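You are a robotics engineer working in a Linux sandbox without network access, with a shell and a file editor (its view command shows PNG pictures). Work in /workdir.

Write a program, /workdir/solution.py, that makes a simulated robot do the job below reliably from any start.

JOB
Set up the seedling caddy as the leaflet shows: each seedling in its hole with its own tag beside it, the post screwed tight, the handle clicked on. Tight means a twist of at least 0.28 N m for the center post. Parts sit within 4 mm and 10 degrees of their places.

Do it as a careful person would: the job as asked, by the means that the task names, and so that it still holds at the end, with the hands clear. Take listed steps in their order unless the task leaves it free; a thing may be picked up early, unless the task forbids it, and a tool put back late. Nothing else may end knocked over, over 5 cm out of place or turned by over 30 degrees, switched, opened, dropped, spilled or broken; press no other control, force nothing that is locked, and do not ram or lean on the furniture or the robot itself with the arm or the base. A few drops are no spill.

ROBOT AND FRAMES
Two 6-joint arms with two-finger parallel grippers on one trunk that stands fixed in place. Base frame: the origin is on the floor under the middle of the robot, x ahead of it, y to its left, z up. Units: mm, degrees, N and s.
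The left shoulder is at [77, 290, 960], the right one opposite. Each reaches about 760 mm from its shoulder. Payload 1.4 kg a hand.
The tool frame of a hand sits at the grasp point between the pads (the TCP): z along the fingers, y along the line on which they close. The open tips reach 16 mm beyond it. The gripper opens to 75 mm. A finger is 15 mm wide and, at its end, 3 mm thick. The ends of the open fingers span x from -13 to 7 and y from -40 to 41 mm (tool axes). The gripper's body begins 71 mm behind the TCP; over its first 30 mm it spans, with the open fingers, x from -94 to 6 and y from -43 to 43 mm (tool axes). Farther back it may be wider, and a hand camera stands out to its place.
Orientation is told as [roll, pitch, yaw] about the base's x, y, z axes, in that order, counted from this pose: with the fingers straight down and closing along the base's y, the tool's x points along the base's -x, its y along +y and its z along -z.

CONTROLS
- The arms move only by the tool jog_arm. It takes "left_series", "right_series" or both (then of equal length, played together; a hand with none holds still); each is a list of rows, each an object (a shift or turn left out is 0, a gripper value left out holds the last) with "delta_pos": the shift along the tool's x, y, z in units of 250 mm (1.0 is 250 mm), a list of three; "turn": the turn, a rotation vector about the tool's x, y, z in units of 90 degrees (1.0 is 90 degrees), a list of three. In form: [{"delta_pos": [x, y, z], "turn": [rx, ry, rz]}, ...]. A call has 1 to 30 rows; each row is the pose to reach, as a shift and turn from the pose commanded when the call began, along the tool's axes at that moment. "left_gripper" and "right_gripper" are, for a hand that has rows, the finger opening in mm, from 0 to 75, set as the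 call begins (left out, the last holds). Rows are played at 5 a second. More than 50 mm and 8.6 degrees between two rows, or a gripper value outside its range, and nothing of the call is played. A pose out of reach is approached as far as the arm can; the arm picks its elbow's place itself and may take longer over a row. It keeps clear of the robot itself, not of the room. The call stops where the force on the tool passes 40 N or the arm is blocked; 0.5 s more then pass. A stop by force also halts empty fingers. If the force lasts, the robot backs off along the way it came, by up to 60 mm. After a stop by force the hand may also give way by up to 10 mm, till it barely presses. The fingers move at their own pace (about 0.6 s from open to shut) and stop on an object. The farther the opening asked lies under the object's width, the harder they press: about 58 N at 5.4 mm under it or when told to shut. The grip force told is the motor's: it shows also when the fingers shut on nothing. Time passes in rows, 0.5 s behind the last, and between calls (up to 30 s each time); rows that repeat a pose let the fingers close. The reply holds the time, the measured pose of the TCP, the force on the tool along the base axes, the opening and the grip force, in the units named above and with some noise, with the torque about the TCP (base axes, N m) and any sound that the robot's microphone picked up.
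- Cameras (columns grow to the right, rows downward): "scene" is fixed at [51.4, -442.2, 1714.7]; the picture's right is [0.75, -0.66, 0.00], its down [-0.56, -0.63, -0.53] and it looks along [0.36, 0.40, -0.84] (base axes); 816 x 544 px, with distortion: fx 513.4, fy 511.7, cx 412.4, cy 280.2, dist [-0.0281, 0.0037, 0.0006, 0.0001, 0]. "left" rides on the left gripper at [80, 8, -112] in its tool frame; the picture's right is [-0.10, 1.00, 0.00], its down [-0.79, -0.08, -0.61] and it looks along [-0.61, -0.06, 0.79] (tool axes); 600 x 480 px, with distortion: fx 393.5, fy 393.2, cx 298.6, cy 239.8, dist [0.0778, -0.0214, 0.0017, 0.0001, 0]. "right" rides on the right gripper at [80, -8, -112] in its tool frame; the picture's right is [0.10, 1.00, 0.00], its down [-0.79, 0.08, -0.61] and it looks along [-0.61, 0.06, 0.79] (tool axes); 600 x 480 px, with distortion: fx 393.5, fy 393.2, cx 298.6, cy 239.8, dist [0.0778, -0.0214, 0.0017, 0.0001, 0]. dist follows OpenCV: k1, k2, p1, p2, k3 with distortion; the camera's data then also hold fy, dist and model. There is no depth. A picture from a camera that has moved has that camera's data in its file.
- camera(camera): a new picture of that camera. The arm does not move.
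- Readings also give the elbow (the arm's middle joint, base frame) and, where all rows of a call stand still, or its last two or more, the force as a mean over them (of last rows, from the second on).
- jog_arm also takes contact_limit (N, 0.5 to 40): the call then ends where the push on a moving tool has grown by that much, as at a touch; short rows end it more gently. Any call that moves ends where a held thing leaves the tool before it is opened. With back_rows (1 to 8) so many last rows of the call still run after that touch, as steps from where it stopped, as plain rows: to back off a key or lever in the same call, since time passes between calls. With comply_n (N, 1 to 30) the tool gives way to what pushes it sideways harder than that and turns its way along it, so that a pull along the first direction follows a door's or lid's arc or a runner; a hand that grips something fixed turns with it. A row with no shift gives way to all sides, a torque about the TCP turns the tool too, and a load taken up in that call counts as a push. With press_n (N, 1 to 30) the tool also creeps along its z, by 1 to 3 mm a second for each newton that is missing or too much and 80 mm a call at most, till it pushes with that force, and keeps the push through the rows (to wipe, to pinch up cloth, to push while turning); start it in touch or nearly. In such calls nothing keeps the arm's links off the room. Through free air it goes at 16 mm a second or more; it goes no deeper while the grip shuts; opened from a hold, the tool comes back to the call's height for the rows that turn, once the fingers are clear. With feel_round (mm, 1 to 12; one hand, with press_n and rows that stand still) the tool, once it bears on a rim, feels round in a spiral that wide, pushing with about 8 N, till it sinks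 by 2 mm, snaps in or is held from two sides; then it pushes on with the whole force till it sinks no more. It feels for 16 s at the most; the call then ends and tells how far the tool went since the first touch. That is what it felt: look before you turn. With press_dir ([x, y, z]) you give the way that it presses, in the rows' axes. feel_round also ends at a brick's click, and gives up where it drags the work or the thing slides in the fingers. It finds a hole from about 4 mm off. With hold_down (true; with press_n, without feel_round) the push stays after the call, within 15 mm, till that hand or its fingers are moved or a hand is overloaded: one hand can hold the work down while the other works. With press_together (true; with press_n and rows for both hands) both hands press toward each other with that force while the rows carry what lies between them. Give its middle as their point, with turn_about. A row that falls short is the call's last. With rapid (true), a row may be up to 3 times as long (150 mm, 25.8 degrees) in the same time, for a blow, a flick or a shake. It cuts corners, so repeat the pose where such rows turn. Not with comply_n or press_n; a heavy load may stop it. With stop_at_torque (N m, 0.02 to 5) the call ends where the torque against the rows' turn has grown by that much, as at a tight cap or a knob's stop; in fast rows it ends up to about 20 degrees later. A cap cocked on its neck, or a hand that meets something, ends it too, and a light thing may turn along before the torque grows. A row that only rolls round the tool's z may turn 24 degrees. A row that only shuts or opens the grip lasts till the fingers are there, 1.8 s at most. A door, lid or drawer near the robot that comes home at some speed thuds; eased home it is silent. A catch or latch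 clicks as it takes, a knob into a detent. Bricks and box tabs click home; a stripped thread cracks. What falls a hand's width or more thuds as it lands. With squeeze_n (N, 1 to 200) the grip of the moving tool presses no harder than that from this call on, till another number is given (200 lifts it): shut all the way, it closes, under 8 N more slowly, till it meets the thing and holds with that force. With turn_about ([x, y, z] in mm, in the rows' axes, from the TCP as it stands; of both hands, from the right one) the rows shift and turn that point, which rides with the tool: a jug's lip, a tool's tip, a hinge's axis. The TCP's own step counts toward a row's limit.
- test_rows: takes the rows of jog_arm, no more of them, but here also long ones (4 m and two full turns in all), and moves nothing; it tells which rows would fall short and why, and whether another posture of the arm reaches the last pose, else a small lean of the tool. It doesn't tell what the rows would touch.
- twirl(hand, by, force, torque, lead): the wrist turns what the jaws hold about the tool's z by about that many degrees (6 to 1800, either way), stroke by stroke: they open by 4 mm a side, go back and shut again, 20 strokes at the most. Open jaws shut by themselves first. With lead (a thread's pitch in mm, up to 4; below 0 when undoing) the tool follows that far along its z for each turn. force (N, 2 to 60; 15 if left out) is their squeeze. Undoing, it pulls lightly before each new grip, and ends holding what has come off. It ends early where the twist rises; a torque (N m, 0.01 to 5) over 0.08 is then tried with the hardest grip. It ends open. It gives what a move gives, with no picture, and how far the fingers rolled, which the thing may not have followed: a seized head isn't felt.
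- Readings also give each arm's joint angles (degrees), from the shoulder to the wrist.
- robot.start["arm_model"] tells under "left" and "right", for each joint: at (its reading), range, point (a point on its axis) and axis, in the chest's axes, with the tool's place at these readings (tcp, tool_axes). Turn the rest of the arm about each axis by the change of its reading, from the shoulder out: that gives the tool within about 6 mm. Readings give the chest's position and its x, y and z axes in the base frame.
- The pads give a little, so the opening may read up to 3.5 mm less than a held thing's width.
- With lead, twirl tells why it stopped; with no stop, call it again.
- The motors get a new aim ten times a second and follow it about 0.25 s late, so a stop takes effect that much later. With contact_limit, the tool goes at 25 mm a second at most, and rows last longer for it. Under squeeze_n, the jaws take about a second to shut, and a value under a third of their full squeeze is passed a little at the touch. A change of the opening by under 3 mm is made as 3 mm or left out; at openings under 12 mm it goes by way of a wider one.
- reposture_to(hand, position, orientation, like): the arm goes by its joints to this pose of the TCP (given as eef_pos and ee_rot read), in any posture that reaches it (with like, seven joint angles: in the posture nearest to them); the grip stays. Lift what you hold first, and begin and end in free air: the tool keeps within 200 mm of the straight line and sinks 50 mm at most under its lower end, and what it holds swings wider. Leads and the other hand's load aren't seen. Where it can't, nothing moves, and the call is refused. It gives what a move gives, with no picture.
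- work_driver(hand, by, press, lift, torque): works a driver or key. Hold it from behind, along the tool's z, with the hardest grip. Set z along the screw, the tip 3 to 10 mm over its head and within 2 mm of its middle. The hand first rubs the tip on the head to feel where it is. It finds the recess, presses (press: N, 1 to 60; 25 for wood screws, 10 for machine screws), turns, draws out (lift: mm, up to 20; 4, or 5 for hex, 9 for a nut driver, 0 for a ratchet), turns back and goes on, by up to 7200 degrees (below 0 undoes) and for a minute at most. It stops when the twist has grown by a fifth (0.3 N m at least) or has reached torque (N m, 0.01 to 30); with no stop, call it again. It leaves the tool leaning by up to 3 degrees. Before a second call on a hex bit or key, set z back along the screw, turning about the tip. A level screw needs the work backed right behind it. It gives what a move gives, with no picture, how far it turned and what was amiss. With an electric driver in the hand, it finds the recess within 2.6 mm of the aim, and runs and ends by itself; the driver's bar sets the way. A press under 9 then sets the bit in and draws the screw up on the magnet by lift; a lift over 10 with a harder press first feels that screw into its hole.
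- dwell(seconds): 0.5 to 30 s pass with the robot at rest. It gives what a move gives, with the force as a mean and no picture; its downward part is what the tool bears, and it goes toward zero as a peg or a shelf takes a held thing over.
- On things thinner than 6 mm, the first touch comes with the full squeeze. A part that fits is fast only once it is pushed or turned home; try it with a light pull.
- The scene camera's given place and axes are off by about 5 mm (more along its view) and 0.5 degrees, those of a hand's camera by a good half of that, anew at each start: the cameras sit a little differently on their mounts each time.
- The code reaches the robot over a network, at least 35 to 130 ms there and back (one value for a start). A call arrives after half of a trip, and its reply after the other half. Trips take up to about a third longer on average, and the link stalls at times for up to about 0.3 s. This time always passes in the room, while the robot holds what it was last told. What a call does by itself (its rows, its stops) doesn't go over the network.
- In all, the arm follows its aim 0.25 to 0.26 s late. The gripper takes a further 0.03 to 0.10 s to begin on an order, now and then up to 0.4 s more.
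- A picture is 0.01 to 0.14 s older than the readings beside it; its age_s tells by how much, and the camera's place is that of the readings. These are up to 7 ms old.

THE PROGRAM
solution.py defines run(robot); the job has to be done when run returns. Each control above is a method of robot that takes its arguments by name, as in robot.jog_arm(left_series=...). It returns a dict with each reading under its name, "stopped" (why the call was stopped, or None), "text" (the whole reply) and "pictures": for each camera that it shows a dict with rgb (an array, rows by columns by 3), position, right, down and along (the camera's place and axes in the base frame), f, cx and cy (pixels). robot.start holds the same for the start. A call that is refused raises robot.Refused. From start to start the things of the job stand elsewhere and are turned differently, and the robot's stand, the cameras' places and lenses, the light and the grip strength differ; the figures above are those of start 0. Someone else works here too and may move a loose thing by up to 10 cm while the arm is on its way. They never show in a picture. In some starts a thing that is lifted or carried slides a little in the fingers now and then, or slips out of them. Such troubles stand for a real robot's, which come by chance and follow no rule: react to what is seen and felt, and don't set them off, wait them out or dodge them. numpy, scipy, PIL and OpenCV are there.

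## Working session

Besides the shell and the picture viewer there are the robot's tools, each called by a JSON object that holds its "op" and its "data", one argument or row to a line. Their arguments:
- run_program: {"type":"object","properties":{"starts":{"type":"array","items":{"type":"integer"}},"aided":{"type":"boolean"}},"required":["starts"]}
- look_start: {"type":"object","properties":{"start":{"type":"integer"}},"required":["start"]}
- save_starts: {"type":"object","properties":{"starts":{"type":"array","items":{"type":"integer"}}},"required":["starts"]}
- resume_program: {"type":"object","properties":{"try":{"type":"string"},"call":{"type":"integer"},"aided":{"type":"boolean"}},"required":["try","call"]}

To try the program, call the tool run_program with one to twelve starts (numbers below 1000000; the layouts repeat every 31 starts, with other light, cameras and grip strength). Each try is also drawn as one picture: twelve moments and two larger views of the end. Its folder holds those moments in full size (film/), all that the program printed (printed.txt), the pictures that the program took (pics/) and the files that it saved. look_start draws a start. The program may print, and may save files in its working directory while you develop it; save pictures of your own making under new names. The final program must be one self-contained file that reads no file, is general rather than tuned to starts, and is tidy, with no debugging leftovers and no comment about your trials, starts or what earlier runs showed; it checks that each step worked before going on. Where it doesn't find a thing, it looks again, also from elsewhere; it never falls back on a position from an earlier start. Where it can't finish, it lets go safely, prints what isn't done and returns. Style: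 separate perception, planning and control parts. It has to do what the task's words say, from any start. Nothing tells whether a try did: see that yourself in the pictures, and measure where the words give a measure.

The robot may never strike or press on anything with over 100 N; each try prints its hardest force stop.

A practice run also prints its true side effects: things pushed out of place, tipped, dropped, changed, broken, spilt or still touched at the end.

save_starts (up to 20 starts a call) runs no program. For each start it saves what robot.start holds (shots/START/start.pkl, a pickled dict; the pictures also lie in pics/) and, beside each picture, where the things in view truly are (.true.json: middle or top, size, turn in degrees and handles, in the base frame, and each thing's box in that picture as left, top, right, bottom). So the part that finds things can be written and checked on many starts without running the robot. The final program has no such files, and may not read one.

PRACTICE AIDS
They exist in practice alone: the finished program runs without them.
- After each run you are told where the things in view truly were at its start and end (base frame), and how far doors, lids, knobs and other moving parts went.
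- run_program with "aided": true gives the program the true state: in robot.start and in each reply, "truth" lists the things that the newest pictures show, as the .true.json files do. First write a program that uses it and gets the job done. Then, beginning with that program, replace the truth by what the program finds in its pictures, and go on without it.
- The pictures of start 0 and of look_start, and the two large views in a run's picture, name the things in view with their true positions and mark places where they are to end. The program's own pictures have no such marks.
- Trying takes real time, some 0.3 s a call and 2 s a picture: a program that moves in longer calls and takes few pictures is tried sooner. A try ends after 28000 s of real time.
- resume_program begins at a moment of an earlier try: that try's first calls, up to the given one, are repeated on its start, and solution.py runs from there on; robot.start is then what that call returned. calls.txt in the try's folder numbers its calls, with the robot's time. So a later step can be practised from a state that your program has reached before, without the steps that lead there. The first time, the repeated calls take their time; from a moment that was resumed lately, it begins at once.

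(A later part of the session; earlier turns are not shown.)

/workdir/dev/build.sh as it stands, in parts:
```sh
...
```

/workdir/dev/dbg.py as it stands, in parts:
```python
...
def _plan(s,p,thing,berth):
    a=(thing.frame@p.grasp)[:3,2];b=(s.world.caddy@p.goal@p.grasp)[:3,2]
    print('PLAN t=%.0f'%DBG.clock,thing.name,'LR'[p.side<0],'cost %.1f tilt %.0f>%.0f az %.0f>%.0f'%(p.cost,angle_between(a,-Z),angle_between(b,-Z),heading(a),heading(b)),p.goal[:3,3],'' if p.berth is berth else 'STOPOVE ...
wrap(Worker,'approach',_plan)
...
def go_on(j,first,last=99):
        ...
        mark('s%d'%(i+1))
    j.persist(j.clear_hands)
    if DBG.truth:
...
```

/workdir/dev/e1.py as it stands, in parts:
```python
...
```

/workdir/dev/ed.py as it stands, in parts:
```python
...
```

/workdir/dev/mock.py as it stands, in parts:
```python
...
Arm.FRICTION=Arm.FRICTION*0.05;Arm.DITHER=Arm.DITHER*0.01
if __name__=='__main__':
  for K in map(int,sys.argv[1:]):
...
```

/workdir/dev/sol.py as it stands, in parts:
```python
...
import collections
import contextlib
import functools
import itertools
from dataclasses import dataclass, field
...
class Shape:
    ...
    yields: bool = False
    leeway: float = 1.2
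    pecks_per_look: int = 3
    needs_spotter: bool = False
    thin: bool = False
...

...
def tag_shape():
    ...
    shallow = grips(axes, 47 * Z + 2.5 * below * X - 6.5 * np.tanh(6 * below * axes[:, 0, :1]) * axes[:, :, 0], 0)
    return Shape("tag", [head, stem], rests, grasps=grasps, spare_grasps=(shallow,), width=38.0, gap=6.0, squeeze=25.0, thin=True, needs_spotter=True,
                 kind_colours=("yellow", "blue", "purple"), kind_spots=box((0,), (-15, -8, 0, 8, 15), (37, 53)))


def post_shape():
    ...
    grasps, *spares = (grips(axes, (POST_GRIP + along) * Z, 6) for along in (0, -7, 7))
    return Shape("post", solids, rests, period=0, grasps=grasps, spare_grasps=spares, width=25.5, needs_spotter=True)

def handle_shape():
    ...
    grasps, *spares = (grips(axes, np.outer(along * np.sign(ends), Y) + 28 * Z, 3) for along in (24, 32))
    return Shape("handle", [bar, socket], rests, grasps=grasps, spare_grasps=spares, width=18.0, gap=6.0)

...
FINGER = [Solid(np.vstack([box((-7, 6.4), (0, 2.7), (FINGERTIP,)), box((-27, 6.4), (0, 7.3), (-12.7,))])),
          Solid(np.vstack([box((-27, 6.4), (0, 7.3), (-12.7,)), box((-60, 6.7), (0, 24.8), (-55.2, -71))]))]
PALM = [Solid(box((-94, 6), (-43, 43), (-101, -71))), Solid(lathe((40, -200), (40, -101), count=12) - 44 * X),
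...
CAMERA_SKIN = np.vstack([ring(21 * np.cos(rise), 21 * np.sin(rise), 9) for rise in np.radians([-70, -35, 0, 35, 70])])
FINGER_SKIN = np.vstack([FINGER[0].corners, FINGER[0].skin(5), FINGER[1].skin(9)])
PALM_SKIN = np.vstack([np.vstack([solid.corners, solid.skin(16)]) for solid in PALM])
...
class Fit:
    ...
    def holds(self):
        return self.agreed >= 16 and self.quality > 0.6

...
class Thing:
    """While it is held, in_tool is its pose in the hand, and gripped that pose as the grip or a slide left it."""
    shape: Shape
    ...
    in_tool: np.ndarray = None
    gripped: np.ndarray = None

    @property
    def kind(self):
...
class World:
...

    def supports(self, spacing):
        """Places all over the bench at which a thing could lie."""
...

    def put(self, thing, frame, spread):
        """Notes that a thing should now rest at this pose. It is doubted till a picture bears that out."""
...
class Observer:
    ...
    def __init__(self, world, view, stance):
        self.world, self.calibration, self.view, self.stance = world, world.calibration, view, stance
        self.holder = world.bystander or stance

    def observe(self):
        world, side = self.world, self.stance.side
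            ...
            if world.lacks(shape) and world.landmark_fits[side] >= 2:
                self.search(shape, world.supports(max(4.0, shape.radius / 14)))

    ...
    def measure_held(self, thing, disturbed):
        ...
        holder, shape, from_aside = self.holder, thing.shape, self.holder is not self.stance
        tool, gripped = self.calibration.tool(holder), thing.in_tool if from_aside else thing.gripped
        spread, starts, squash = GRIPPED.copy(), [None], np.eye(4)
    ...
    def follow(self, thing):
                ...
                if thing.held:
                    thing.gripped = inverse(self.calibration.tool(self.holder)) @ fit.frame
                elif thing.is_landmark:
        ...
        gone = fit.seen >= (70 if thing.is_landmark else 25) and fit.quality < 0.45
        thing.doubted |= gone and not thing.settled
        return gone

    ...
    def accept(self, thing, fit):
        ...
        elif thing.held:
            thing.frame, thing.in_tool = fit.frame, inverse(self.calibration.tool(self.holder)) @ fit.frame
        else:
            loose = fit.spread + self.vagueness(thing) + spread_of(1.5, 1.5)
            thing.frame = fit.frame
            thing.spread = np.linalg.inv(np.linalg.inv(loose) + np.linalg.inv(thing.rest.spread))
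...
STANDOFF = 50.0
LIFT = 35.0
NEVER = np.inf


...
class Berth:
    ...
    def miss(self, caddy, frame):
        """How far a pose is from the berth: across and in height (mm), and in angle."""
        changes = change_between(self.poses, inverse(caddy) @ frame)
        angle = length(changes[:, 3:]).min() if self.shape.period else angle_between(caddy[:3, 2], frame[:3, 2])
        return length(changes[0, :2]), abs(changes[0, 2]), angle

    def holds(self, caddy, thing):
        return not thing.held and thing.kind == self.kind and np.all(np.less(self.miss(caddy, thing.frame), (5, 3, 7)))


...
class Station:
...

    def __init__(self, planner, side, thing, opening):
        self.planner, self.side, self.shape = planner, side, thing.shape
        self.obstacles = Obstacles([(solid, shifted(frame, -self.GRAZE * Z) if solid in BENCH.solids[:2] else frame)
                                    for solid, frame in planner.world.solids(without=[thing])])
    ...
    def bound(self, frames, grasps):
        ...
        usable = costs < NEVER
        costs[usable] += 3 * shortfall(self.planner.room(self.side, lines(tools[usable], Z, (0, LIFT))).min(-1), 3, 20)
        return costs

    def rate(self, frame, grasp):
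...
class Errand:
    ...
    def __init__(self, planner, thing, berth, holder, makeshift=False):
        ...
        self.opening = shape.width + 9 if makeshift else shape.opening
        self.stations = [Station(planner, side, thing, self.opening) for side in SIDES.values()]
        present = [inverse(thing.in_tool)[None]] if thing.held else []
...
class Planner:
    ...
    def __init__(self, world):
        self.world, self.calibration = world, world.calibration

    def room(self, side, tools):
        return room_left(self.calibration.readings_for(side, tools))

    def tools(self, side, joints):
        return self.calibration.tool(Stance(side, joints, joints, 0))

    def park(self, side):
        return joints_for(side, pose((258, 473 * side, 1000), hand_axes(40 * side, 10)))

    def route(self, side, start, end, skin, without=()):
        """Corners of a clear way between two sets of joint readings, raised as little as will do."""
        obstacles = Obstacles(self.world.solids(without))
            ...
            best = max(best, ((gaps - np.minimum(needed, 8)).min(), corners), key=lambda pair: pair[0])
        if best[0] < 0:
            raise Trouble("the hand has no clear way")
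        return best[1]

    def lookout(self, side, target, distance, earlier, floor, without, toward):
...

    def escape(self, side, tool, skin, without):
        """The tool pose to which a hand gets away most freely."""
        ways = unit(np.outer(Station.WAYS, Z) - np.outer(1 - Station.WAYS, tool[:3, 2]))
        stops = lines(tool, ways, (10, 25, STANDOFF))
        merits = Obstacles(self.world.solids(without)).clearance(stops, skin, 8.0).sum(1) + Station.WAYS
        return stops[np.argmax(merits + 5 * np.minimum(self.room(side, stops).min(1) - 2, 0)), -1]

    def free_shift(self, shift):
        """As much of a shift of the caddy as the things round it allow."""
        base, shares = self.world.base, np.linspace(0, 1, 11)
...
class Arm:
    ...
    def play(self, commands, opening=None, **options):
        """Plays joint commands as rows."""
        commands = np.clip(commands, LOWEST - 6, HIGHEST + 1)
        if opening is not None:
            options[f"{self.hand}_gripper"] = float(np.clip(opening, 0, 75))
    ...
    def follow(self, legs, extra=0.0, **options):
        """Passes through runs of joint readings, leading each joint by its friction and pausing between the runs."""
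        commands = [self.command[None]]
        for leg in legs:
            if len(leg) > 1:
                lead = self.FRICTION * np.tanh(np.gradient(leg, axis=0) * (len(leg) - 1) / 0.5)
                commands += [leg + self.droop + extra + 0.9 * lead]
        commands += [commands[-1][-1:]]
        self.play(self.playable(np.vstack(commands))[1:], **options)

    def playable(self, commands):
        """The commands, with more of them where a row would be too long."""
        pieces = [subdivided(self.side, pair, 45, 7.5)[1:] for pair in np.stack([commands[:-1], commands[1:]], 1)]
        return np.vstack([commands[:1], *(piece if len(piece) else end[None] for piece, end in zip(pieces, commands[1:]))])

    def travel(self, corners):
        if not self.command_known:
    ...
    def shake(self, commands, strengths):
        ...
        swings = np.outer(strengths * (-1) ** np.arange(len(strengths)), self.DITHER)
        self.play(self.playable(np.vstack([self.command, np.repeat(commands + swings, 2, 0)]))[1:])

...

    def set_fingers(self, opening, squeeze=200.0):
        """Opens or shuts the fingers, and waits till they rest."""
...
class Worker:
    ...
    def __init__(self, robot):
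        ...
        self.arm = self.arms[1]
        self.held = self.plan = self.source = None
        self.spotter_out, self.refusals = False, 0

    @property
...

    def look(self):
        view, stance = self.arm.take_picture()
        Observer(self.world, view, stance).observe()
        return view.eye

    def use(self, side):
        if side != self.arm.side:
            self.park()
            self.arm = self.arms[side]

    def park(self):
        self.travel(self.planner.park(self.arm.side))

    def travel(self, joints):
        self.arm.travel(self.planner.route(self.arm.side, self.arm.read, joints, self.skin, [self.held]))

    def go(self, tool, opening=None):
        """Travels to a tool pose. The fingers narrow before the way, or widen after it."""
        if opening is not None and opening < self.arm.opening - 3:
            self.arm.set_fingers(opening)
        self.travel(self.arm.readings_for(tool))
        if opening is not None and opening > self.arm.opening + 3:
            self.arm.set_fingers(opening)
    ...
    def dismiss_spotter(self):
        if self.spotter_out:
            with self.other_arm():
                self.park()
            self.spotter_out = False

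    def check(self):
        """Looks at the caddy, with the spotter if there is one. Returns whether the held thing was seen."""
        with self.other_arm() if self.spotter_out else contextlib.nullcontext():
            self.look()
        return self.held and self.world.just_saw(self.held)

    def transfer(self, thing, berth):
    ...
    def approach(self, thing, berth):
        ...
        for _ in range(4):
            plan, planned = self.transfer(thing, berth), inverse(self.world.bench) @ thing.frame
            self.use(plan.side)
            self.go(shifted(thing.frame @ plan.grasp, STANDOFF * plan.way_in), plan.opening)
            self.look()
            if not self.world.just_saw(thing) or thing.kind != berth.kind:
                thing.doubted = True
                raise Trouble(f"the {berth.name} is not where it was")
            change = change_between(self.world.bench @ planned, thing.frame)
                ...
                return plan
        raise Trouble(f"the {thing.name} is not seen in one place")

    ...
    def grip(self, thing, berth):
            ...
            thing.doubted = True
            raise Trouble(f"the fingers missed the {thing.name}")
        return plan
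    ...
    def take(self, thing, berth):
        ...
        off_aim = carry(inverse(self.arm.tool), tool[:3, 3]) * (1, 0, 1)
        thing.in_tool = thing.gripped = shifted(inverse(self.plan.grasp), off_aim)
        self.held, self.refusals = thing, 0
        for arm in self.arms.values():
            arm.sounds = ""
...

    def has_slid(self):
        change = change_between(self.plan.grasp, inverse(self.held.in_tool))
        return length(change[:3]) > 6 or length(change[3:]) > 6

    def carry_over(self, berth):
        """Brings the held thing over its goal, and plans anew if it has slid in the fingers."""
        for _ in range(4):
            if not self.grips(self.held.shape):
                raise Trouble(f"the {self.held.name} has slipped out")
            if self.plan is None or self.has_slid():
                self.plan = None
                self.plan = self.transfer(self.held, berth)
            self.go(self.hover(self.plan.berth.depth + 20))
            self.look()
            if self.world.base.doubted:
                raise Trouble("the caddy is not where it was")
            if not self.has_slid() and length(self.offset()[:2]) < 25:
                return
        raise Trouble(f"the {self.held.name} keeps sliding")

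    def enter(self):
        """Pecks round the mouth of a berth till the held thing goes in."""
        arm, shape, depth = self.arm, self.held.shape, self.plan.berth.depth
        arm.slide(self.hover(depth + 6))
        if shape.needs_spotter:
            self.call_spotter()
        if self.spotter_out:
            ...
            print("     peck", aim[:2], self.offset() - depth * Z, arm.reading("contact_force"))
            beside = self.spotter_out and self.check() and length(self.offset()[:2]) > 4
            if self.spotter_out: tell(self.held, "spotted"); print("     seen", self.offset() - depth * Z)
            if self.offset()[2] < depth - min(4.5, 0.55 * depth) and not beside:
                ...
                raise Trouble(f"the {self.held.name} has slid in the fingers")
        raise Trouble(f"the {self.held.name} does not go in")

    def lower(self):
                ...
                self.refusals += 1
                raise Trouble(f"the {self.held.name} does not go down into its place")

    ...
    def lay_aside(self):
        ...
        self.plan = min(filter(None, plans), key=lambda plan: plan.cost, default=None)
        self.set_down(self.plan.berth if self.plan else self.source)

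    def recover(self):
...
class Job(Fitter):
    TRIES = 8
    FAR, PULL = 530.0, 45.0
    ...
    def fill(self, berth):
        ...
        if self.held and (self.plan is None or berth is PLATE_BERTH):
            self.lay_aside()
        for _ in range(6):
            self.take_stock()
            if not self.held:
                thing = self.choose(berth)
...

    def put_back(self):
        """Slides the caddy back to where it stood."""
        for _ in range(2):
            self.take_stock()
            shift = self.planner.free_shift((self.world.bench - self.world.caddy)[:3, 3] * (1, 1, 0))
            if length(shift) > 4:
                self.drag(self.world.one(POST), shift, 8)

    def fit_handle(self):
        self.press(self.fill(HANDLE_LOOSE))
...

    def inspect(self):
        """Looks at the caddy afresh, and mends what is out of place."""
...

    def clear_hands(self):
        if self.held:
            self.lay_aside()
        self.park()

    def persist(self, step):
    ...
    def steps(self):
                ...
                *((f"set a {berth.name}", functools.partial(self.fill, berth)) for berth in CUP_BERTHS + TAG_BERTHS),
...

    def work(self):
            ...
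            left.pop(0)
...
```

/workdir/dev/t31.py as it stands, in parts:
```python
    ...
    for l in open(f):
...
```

```bash
cd /workdir/dev && cp -r src src_v5 && cat > p1.py <<'EOF'
from ed import *
# 1 hand model
sub('20','''box((-60, 6.7), (0, 24.8), (-55.2, -71))]))]''','''box((-60, 6.7), (0, 24.8), (-55.2, -71))])),
          Solid(np.vstack([box((-48, 6.7), (0, 19), (-42,)), box((-94, 6.7), (0, 24.8), (-56, -71))]))]''')
sub('20','FINGER[0].skin(5), FINGER[1].skin(9)])','FINGER[0].skin(5), FINGER[1].skin(9), FINGER[2].skin(11)])')
# 4 beside rule, 5 handle spotter
sub('20','''    leeway: float = 1.2
''','''    leeway: float = 1.2
    astray: tuple = (np.inf, np.inf)
''')
sub('20','thin=True, needs_spotter=True,','thin=True, needs_spotter=True, astray=(3.3, 6),')
sub('20','width=25.5, needs_spotter=True)','width=25.5, needs_spotter=True, astray=(7, 7))')
sub('20','width=18.0, gap=6.0)','width=18.0, gap=6.0, needs_spotter=True, astray=(9, 9))')
sub('40','return self.agreed >= 16 and self.quality > 0.6','return self.agreed >= 16 and self.quality > 0.6 or self.agreed >= 10 and self.quality > 0.85')
# 3 sighted
sub('47','''    """While it is held, in_tool is its pose in the hand, and gripped that pose as the grip or a slide left it."""''',
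'''    """A part of the caddy.

    While it is held, in_tool is its pose in the hand. Gripped is that pose as the grip or a slide left it, and sighted
    as the hand's own camera last showed it.
    """''')
sub('47','''    gripped: np.ndarray = None
''','''    gripped: np.ndarray = None
    sighted: np.ndarray = None
''')
sub('47','thing.in_tool if from_aside else thing.gripped','thing.sighted if from_aside else thing.gripped')
sub('47','thing.gripped = inverse(self.calibration.tool(self.holder)) @ fit.frame','thing.gripped = thing.sighted = inverse(self.calibration.tool(self.holder)) @ fit.frame')
sub('47','''            thing.frame, thing.in_tool = fit.frame, inverse(self.calibration.tool(self.holder)) @ fit.frame
''','''            thing.frame, thing.in_tool = fit.frame, inverse(self.calibration.tool(self.holder)) @ fit.frame
            if self.holder is self.stance:
                thing.sighted = thing.in_tool
''')
# 6 surprise
sub('47','''        self.holder = world.bystander or stance
''','''        self.holder = world.bystander or stance
        self.surprised = False
''')
sub('47','''        thing.doubted |= gone and not thing.settled
''','''        if gone and not thing.settled and not thing.doubted:
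            thing.doubted = self.surprised = True
''')
# 7 holes
between('47','    def supports(self, spacing):','    def put(','''    def supports(self, shape):
        """Places all over the bench at which a thing could lie."""
        spacing = max(4.0, shape.radius / 14)
        x, y = grid(np.arange(-280, 230, spacing), np.arange(-620, 560, spacing))
        heights = np.where((np.abs(x + 20) < 175) & (np.abs(y) < 430), 0, TABLE_TOP - BOARD_TOP)
        places = carry(self.bench, np.column_stack([x, y, heights]))
        places[self.over_caddy(places), 2] = BOARD_TOP + (PLATE_SEAT if self.covered else TRAY_FLOOR)
        if shape is CUP:
            holes = carry(self.caddy, [(*at, 0) for at in LEAFLET])
            places[length((places[:, None] - holes)[..., :2]).min(1) < 12, 2] = BOARD_TOP + TRAY_FLOOR
        return places

''')
sub('47','world.supports(max(4.0, shape.radius / 14))','world.supports(shape)')
# planning
sub('50','''LIFT = 35.0
''','''LIFT = 35.0
HOVER = 20.0
''')
sub('50','''        """How far a pose is from the berth: across and in height (mm), and in angle."""''','''        """How far a pose is from the berth: across and above it (mm), and in angle."""''')
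sub('50','length(changes[0, :2]), abs(changes[0, 2]), angle','length(changes[0, :2]), changes[0, 2], angle')
sub('50','''        return not thing.held and thing.kind == self.kind and np.all(np.less(self.miss(caddy, thing.frame), (5, 3, 7)))
''','''        across, above, angle = self.miss(caddy, thing.frame)
        return not thing.held and thing.kind == self.kind and across < 5 and -6 < above < 3 and angle < 7
''')
sub('50','''    def __init__(self, planner, side, thing, opening):
        self.planner, self.side, self.shape = planner, side, thing.shape
''','''    def __init__(self, planner, side, thing, opening, rise=LIFT):
        self.planner, self.side, self.shape, self.rise = planner, side, thing.shape, rise
''')
sub('50','''lines(tools[usable], Z, (0, LIFT))).min(-1), 3, 20)
        return costs
''','''lines(tools[usable], Z, (0, self.rise))).min(-1), 3, 20)
        return costs + self.planner.distaste(self.side, tools)
''')
sub('50','Station(planner, side, thing, self.opening) for side','Station(planner, side, thing, self.opening, max(LIFT, berth.depth + HOVER)) for side')
sub('50','''        self.world, self.calibration = world, world.calibration

    def room(''','''        self.world, self.calibration = world, world.calibration
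        self.shunned = {1: [], -1: []}

    def distaste(self, side, tools):
        """A cost for tool poses near those at which the arm has failed."""
        costs = np.zeros(tools.shape[:-2])
        for failed in self.shunned[side]:
            turned = 3 - np.sum(tools[..., :3, :3] * failed[:3, :3], (-1, -2))
            costs += 4 * np.exp(-turned / np.radians(25) ** 2 - (length((tools - failed)[..., :3, 3]) / 30) ** 2)
        return costs

    def room(''')
sub('50','''raised as little as will do."""''','''raised as little as will do; None if there is none."""''')
sub('50','''        if best[0] < 0:
            raise Trouble("the hand has no clear way")
        return best[1]
''','''        return best[1] if best[0] >= 0 else None
''')
between('50','    def escape(','    def free_shift','''    def escape(self, side, tool, skin, without):
        """The tool pose to which a hand gets away most freely."""
        homeward = unit((shoulder(side) - tool[:3, 3]) * (1, 1, 0))
        ways = unit(np.array([Z, Z - tool[:3, 2], -tool[:3, 2], Z + homeward / 2]))
        stops = lines(tool, ways, (10, 25, STANDOFF))
        merits = Obstacles(self.world.solids(without)).clearance(stops, skin, 8.0).sum(1) - np.arange(4) / 2
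        return stops[np.argmax(merits + 5 * np.minimum(self.room(side, stops).min(1) - 2, 0)), -1]

''')
# control
sub('60','''        commands = np.clip(commands, LOWEST - 6, HIGHEST + 1)
''','''        commands = self.playable(np.clip(commands, LOWEST - 6, HIGHEST + 1))
''')
between('60','''        commands = [self.command[None]]
''','    def travel(self, corners)','''        commands = [self.command[None]]
        for leg in legs:
            if len(leg) > 1:
                lead = self.FRICTION * np.tanh(np.gradient(leg, axis=0) * (len(leg) - 1) / 0.5)
                commands += [leg + self.droop + extra + 0.9 * lead]
        commands += [commands[-1][-1:]]
        self.play(np.vstack(commands[1:]), **options)

    def playable(self, commands):
        """The commands, with more of them where a row would be too long."""
        pairs = np.stack([np.vstack([self.command, commands[:-1]]), commands], 1)
        return np.vstack([np.vstack([subdivided(self.side, pair, 45, 7.5)[1:-1], pair[1]]) for pair in pairs])

''')
sub('60','self.play(self.playable(np.vstack([self.command, np.repeat(commands + swings, 2, 0)]))[1:])','self.play(np.repeat(commands + swings, 2, 0))')
sub('60','''    def set_fingers(''','''    def pause(self, seconds):
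        self.reply = self.robot.dwell(seconds=seconds)

    def set_fingers(''')
sub('60','''        self.held = self.plan = self.source = None
        self.spotter_out, self.refusals = False, 0
''','''        self.held = self.plan = self.source = self.taken_by = None
        self.spotter_out, self.refusals, self.slides = False, 0, 0
''')
between('60','    def look(self):','    def use(','''    def look(self):
        """Takes a picture into the world. One that surprises is taken again, since the arm may still have swayed."""
        for again in (True, False):
            observer = Observer(self.world, *self.arm.take_picture())
            observer.observe()
            if not (again and observer.surprised):
                return observer.view.eye
            self.arm.pause(2)

    def failure(self, tool, message):
        """A trouble after which plans keep away from a tool pose."""
        self.planner.shunned[self.arm.side].append(tool)
        return Trouble(message)

''')
between('60','    def travel(self, joints):','    def go(','''    def travel(self, joints):
        for _ in range(3):
            corners = self.planner.route(self.arm.side, self.arm.read, joints, self.skin, [self.held])
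            if corners is not None:
                return self.arm.travel(corners)
            self.withdraw([self.held])
        raise Trouble("the hand has no clear way")

''')
sub('60','''            plan, planned = self.transfer(thing, berth), inverse(self.world.bench) @ thing.frame
            self.use(plan.side)
            self.go(shifted(thing.frame @ plan.grasp, STANDOFF * plan.way_in), plan.opening)
''','''            plan, planned = self.transfer(thing, berth), inverse(self.world.bench) @ thing.frame
            tool = thing.frame @ plan.grasp
            self.use(plan.side)
            self.go(shifted(tool, STANDOFF * plan.way_in), plan.opening)
''')
sub('60','raise Trouble(f"the {berth.name} is not where it was")','raise self.failure(tool, f"the {berth.name} is not where it was")')
sub('60','raise Trouble(f"the {thing.name} is not seen in one place")','raise self.failure(tool, f"the {thing.name} is not seen in one place")')
sub('60','raise Trouble(f"the fingers missed the {thing.name}")','raise self.failure(tool, f"the fingers missed the {thing.name}")')
sub('60','''        thing.in_tool = thing.gripped = shifted(inverse(self.plan.grasp), off_aim)
        self.held, self.refusals = thing, 0
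''','''        thing.in_tool = thing.gripped = thing.sighted = shifted(inverse(self.plan.grasp), off_aim)
        self.held, self.taken_by, self.refusals, self.slides = thing, self.plan, 0, 0
''')
between('60','    def has_slid(self):','    def enter(','''    def has_slid(self):
        """Whether the held thing has left the planned grasp. One that keeps seeming to is given more leeway."""
        change = change_between(self.plan.grasp, inverse(self.held.in_tool))
        return max(length(change[:3]), length(change[3:])) > max(6, 3 * self.slides)

    def replan(self, berth):
        """Plans anew for the held thing. No plan is left if there is no way."""
        self.plan, self.slides = None, self.slides + 1
        self.plan = self.transfer(self.held, berth)

    def carry_over(self, berth):
        """Brings the held thing over its goal, and plans anew if it has slid in the fingers."""
        for _ in range(6):
            if not self.grips(self.held.shape):
                raise Trouble(f"the {self.held.name} has slipped out")
            if self.has_slid():
                self.replan(berth)
            self.go(self.hover(self.plan.berth.depth + HOVER))
            self.look()
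            if self.world.base.doubted:
                raise Trouble("the caddy is not where it was")
            if not self.has_slid() and length(self.offset()[:2]) < 25:
                return
        raise Trouble(f"the {self.held.name} keeps sliding")

''')
sub('60','''            beside = self.spotter_out and self.check() and length(self.offset()[:2]) > 4
''','''            if self.spotter_out:
                self.check()
            beside = np.any(np.abs(self.offset()[:2]) > shape.astray)
''')
sub('60','''        """Looks at the caddy, with the spotter if there is one. Returns whether the held thing was seen."""''','''        """Looks at the caddy, with the spotter if there is one."""''')
sub('60','''        return self.held and self.world.just_saw(self.held)
''','')
sub('60','raise Trouble(f"the {self.held.name} does not go in")','raise self.failure(self.hover(0), f"the {self.held.name} does not go in")')
sub('60','raise Trouble(f"the {self.held.name} does not go down into its place")','raise self.failure(self.hover(0), f"the {self.held.name} does not go down into its place")')
sub('60','''        self.set_down(self.plan.berth if self.plan else self.source)
''','''        if self.plan:
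            self.set_down(self.plan.berth)
        else:
            self.hand_back()

    def hand_back(self):
        """Lets the held thing go where it was taken, with the hand as it was then."""
        frame = self.world.caddy @ self.source.poses[0]
        tool, sunk = frame @ self.taken_by.grasp, self.held.in_tool
        floors = [carry(tool @ in_tool, self.held.shape.corners)[:, 2].min() for in_tool in (inverse(self.taken_by.grasp), sunk)]
        tool = shifted(tool, (floors[0] - floors[1]) * Z)
        self.go(shifted(tool, LIFT * Z))
        self.arm.slide(tool)
        self.world.put(self.held, frame, ASKEW)
        self.let_go(dataclasses.replace(self.taken_by, way_out=self.taken_by.way_in))
''')
sub('10','import contextlib\n','import contextlib\nimport dataclasses\n')
# job
sub('70','TRIES = 8','TRIES = 10')
sub('70','''            self.lay_aside()
        for _ in range(6):''','''            self.lay_aside()
        elif self.held:
            self.replan(berth)
        for _ in range(6):''')
between('70','    def put_back(self):','    def fit_handle','''    def put_back(self):
        """Slides the caddy back toward where it stood."""
        self.take_stock()
        shift = self.planner.free_shift((self.world.bench - self.world.caddy)[:3, 3] * (1, 1, 0))
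        if length(shift) > 25:
            self.drag(self.world.one(POST), shift, 8)

''')
between('70','    def inspect(self):','    def clear_hands','''    def review(self):
        """Looks at the seedlings and tags afresh, and mends what is out of place."""
        world, earlier = self.world, []
        if self.held:
            self.lay_aside()
        for thing in world.all(CUP) + world.all(TAG):
            thing.doubted, thing.settled = True, False
        for slant in self.SLANTS[:3]:
            self.view(carry(world.caddy, 60 * Z), 300, earlier, world.things, slant)
        for berth in CUP_BERTHS + TAG_BERTHS:
            self.fill(berth)

    def inspect(self):
        self.review()
        for berth in (POST_BERTH, HANDLE_BERTH):
            if not berth.holds(self.world.caddy, self.world.one(berth.shape)):
                raise Trouble(f"the {berth.name} does not sit in its place")

''')
sub('70','''                ("screw the post tight", self.fit_post), ("put the caddy where it stood", self.put_back),
''','''                ("check the seedlings and tags", self.review),
                ("screw the post tight", self.fit_post), ("put the caddy where it stood", self.put_back),
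''')
sub('70','''    def clear_hands(self):
        if self.held:
            self.lay_aside()
        self.park()
''','''    def clear_hands(self, put_down):
        if self.held:
            put_down()
        self.park()
''')
sub('70','''        if not self.persist(self.clear_hands):
''','''        if not any(self.persist(functools.partial(self.clear_hands, way)) for way in (self.lay_aside, self.hand_back)):
''')
EOF
PYTHONPATH=. python3 p1.py && sed -i 's/j.persist(j.clear_hands)/any(j.persist(functools.partial(j.clear_hands,way)) for way in (j.lay_aside,j.hand_back))/' dbg.py && ./build.sh dbg.py e1.py && (python3 mock.py 0 1 2 3 4 5 6 7 8 9 10 11 13 14 15 > /tmp/m1.txt 2>&1 & python3 mock.py 16 17 18 19 20 22 23 24 25 26 27 28 29 30 > /tmp/m2.txt 2>&1; wait; cat /tmp/m1.txt /tmp/m2.txt)
```

```text
0 318 8s (324,-120,30) (294,120,30) (385,-119,37) (385,119,37) (324,-119,30) (324,119,30) (294,120,30) (324,-89,30) (264,-104,30) The caddy is set up.
1 330 11s (324,-120,30) (294,120,30) (385,-119,37) (385,119,37) (324,-119,30) (324,119,30) (294,120,30) (234,-104,30) (326,-120,37) The caddy is set up.
2 346 9s (324,-119,30) (294,120,30) (385,-119,37) (385,119,37) (324,-119,30) (324,120,30) (294,120,30) (383,-89,22) (352,-104,15) The caddy is set up.
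3 324 9s (355,-119,37) (385,119,37) (294,119,30) (355,119,37) (324,119,30) (294,119,30) (295,119,30) (234,-89,30) (325,-119,37) The caddy is set up.
4 332 10s (355,-119,37) (295,119,30) (325,-119,37) (295,119,30) (324,-119,30) (294,-120,30) (324,119,30) (295,119,30) (295,-150,37) (263,-74,23) The caddy is set up.
5 348 12s (354,-119,29) (324,119,30) (324,-119,30) (324,119,30) (324,-119,30) (324,-119,30) (324,-119,30) (324,119,30) (293,-89,22) (322,-89,15) The caddy is set up.
6 321 9s (324,-120,30) (324,119,30) (355,-119,37) (294,-119,30) (294,-120,30) (294,-120,30) (293,-59,22) (294,-135,30) (262,-74,15) The caddy is set up.
7 360 14s (294,119,30) (294,120,30) (385,-119,37) (385,119,37) (385,119,37) (324,120,30) (294,120,30) (294,-89,30) (325,-134,37) The caddy is set up.
8 335 9s (355,-120,37) (295,119,30) (355,-119,37) (295,119,30) (324,-119,30) (294,-119,30) (324,119,30) (295,119,30) (295,-150,37) (323,-89,22) The caddy is set up.
9 316 8s (324,-120,30) (294,120,30) (385,-119,37) (385,119,37) (324,-119,30) (324,119,30) (294,120,30) (295,-150,37) (326,-120,37) The caddy is set up.
10 350 12s (355,-119,37) (295,119,30) (325,-119,37) (295,119,30) (324,-119,30) (294,-120,30) (324,119,30) (295,119,30) (324,-89,30) Trouble: the hand has no clear way (263,-74,23) The caddy is set up.
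11 339 8s (355,-120,37) (295,119,30) (355,-119,37) (295,119,30) (324,-119,30) (294,-119,30) (324,119,30) (295,119,30) (294,-135,30) (234,-89,30) The caddy is set up.
13 313 8s (355,-119,37) (385,119,37) (294,119,30) (355,119,37) (324,119,30) (294,119,30) (295,119,30) (294,-134,30) (325,-119,37) The caddy is set up.
14 328 8s (354,-120,29) (385,-119,37) (324,119,30) (324,-119,30) (294,-120,30) (294,-119,30) (294,-119,30) (234,-104,30) (293,-89,22) The caddy is set up.
15 348 9s (385,-119,37) (324,119,30) (355,-119,37) (324,119,30) (324,-119,30) (294,-120,30) (294,-119,30) (324,119,30) (292,-74,15) (233,-89,23) The caddy is set up.
16 297 9s (294,119,30) (354,119,29) (355,119,37) (355,119,37) (324,119,30) (295,119,30) (294,-89,30) (295,-105,37) The caddy is set up.
17 167 2s Trouble: the tag is not to be seen Trouble: the tag is not to be seen Trouble: the tag is not to be seen Trouble: the tag is not to be seen Trouble: the tag is not to be seen Trouble: the tag is not to be seen Trouble: the tag is not to be seen Trouble: the tag is not to be seen Trouble: the tag is not to be seen Trouble: the tag is not to be seen Not done: lay the plate on the tray; bring the caddy within reach; set
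18 177 2s Trouble: the handle is not to be seen Trouble: the handle is not to be seen Trouble: the handle is not to be seen Trouble: the handle is not to be seen Trouble: the handle is not to be seen Trouble: the handle is not to be seen Trouble: the handle is not to be seen Trouble: the handle is not to be seen Trouble: the handle is not to be seen Trouble: the handle is not to be seen Not done: lay the plate on the tray; bri
19 326 10s (324,-120,30) (294,120,30) (385,-119,37) (385,119,37) (324,-119,30) (324,119,30) (294,120,30) (383,-89,22) (324,-104,30) The caddy is set up.
20 316 7s (324,-120,30) (294,120,30) (385,-119,37) (385,119,37) (324,-119,30) (324,119,30) (294,120,30) (294,-104,30) (324,-104,30) The caddy is set up.
22 323 10s (294,120,30) (294,119,30) (385,-119,37) (385,119,37) (355,119,37) (324,120,30) (294,119,30) (262,89,15) (295,-119,37) The caddy is set up.
23 345 11s (354,-119,29) (324,119,30) (324,-119,30) (324,119,30) (324,-119,30) (324,-119,30) (324,-119,30) (324,119,30) (264,-104,30) (233,-104,23) The caddy is set up.
24 344 11s (324,-119,30) (294,120,30) (385,-119,37) (385,119,37) (324,-119,30) (324,120,30) (294,120,30) (294,-134,30) (263,-104,23) The caddy is set up.
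25 176 2s Trouble: the seedling is not to be seen Trouble: the seedling is not to be seen Trouble: the seedling is not to be seen Trouble: the seedling is not to be seen Trouble: the seedling is not to be seen Trouble: the seedling is not to be seen Trouble: the seedling is not to be seen Trouble: the seedling is not to be seen Trouble: the seedling is not to be seen Trouble: the seedling is not to be seen Not done: lay the pl
26 318 8s (354,-120,29) (385,-119,37) (324,119,30) (324,-119,30) (294,-120,30) (294,-119,30) (294,-119,30) (234,-104,30) (323,-89,22) The caddy is set up.
27 327 9s (385,-119,37) (294,120,30) (385,-119,37) (385,119,37) (324,120,30) (324,120,30) (294,120,30) (295,-150,37) (295,-119,37) The caddy is set up.
28 326 13s (355,-119,37) (385,119,37) (294,119,30) (355,119,37) (324,119,30) (294,119,30) (295,119,30) (294,-89,30) (325,-119,37) The caddy is set up.
29 320 7s (323,-119,22) (324,119,30) (324,-119,30) (354,-119,29) (294,-120,30) (294,-119,30) (324,-119,30) (323,-89,22) (353,-104,22) The caddy is set up.
30 346 10s (355,-120,37) (295,119,30) (355,-119,37) (295,119,30) (324,-119,30) (294,-119,30) (324,119,30) (295,119,30) (383,-89,22) (323,-89,22) The caddy is set up.
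```

```bash
cd /workdir/dev && cat t6.py | head -40; cat > t40.py <<'EOF'
import sys,traceback
sys.argv=sys.argv[:1]+sys.argv[1:]
exec(open('mock.py').read().replace("if __name__=='__main__':","if 0:"))
_r=Planner.route
def route(s,side,start,end,skin,without=()):
    r=_r(s,side,start,end,skin,without)
    if r is None:
        ob=Obstacles(s.world.solids(without));T=s.tools(side,np.array([start,end]))
        builtins.print('NOWAY',side,start.round(),end.round(),T[:,:3,3].round(),ob.clearance(T,skin,22.),[f.name for f in traceback.extract_stack()[-8:-1]])
    return r
Planner.route=route
_t=Worker.transfer
def tr(s,thing,berth):
    p=_t(s,thing,berth);a=(thing.frame@p.grasp)[:3,2];b=(s.world.caddy@p.goal@p.grasp)[:3,2]
    builtins.print(thing.name,'LR'[p.side<0],'cost %.1f tilt %.0f>%.0f az %.0f>%.0f'%(p.cost,angle_between(a,-Z),angle_between(b,-Z),heading(a),heading(b)),p.goal[:3,3].round(),'' if p.berth is berth else 'STOPOVER')
    return p
Worker.transfer=tr
for K in map(int,sys.argv[1:]):
    r=Fake();r.job=Job(r);LOG.clear();r.job.work();builtins.print(K,LOG[-1])
EOF
python3 t40.py 10 | tail -12
```

```text
from vis import *
LAY=pickle.load(open('layouts.pkl','rb'))
def truth_world(k,flip=0):
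    w=World();T=pose((*LAY[k]['tray'],750));w.things.append(Thing(TRAY,T,np.eye(6)));w.put(w.things[0],T,np.eye(6))
    for t in LAY[k]['things']:
        sh={'plate':PLATE,'seedling':CUP,'tag':TAG,'post':POST,'handle':HANDLE}.get(t['name'].split()[-1])
        if not sh: continue
        R=truthR(t,sh,flip);c={PLATE:3.5,CUP:44,TAG:28,POST:53,HANDLE:18.5}[sh]
        th=Thing(sh,pose(np.array(t['centre'])-c*R[:,2],R),np.eye(6))
        if t['tilt']==0: th.frame[2,3]=761 if sh is PLATE else 750
        if sh.kind_colours: th.votes[KINDS.index(t['name'].split()[0])]=5
        w.things.append(th)
    return w
def truthR(t,sh,flip=0):
    if sh is PLATE or sh is TAG: return rot(Z,t['yaw']+90)
    if sh is HANDLE: return rot(Z,t['yaw']+90)@rot(Y,-t['tilt'])
    if sh is CUP: return rot(Z,90)@rot(Y,-t['tilt'])
    return rot(Z,t['yaw']+180*flip)@rot(Y,-t['tilt'])
mustard tag R cost 0.0 tilt 0>0 az 0>0 [-85. -80.  30.] 
post L cost 0.1 tilt 10>10 az -90>0 [ 0.  0. 54.] 
handle L cost 6.5 tilt 1>1 az -152>30 [-166.  291.   16.] STOPOVER
NOWAY 1 [ -4.   2. 146.  33.  90. -66.] [-39.   8. 144.  27.  90.  81.] [[244. 351. 806.]
 [260. 405. 791.]] [22.         12.12872708] ['persist', 'fit_handle', 'fill', 'set_down', 'carry_over', 'go', 'travel']
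NOWAY 1 [ -4.  -6. 140.  48.  90. -66.] [-39.   8. 144.  27.  90.  81.] [[244. 351. 856.]
 [260. 405. 791.]] [22.         12.12872708] ['persist', 'fit_handle', 'fill', 'set_down', 'carry_over', 'go', 'travel']
NOWAY 1 [ -4. -11. 131.  61.  90. -66.] [-39.   8. 144.  27.  90.  81.] [[244. 351. 907.]
 [260. 405. 791.]] [22.         12.12872708] ['persist', 'fit_handle', 'fill', 'set_down', 'carry_over', 'go', 'travel']
handle L cost 6.4 tilt 1>1 az -151>30 [-166.  291.   16.] STOPOVER
handle L cost 3.4 tilt 19>85 az -150>-0 [  0.   0. 144.] 
10 The caddy is set up.
```

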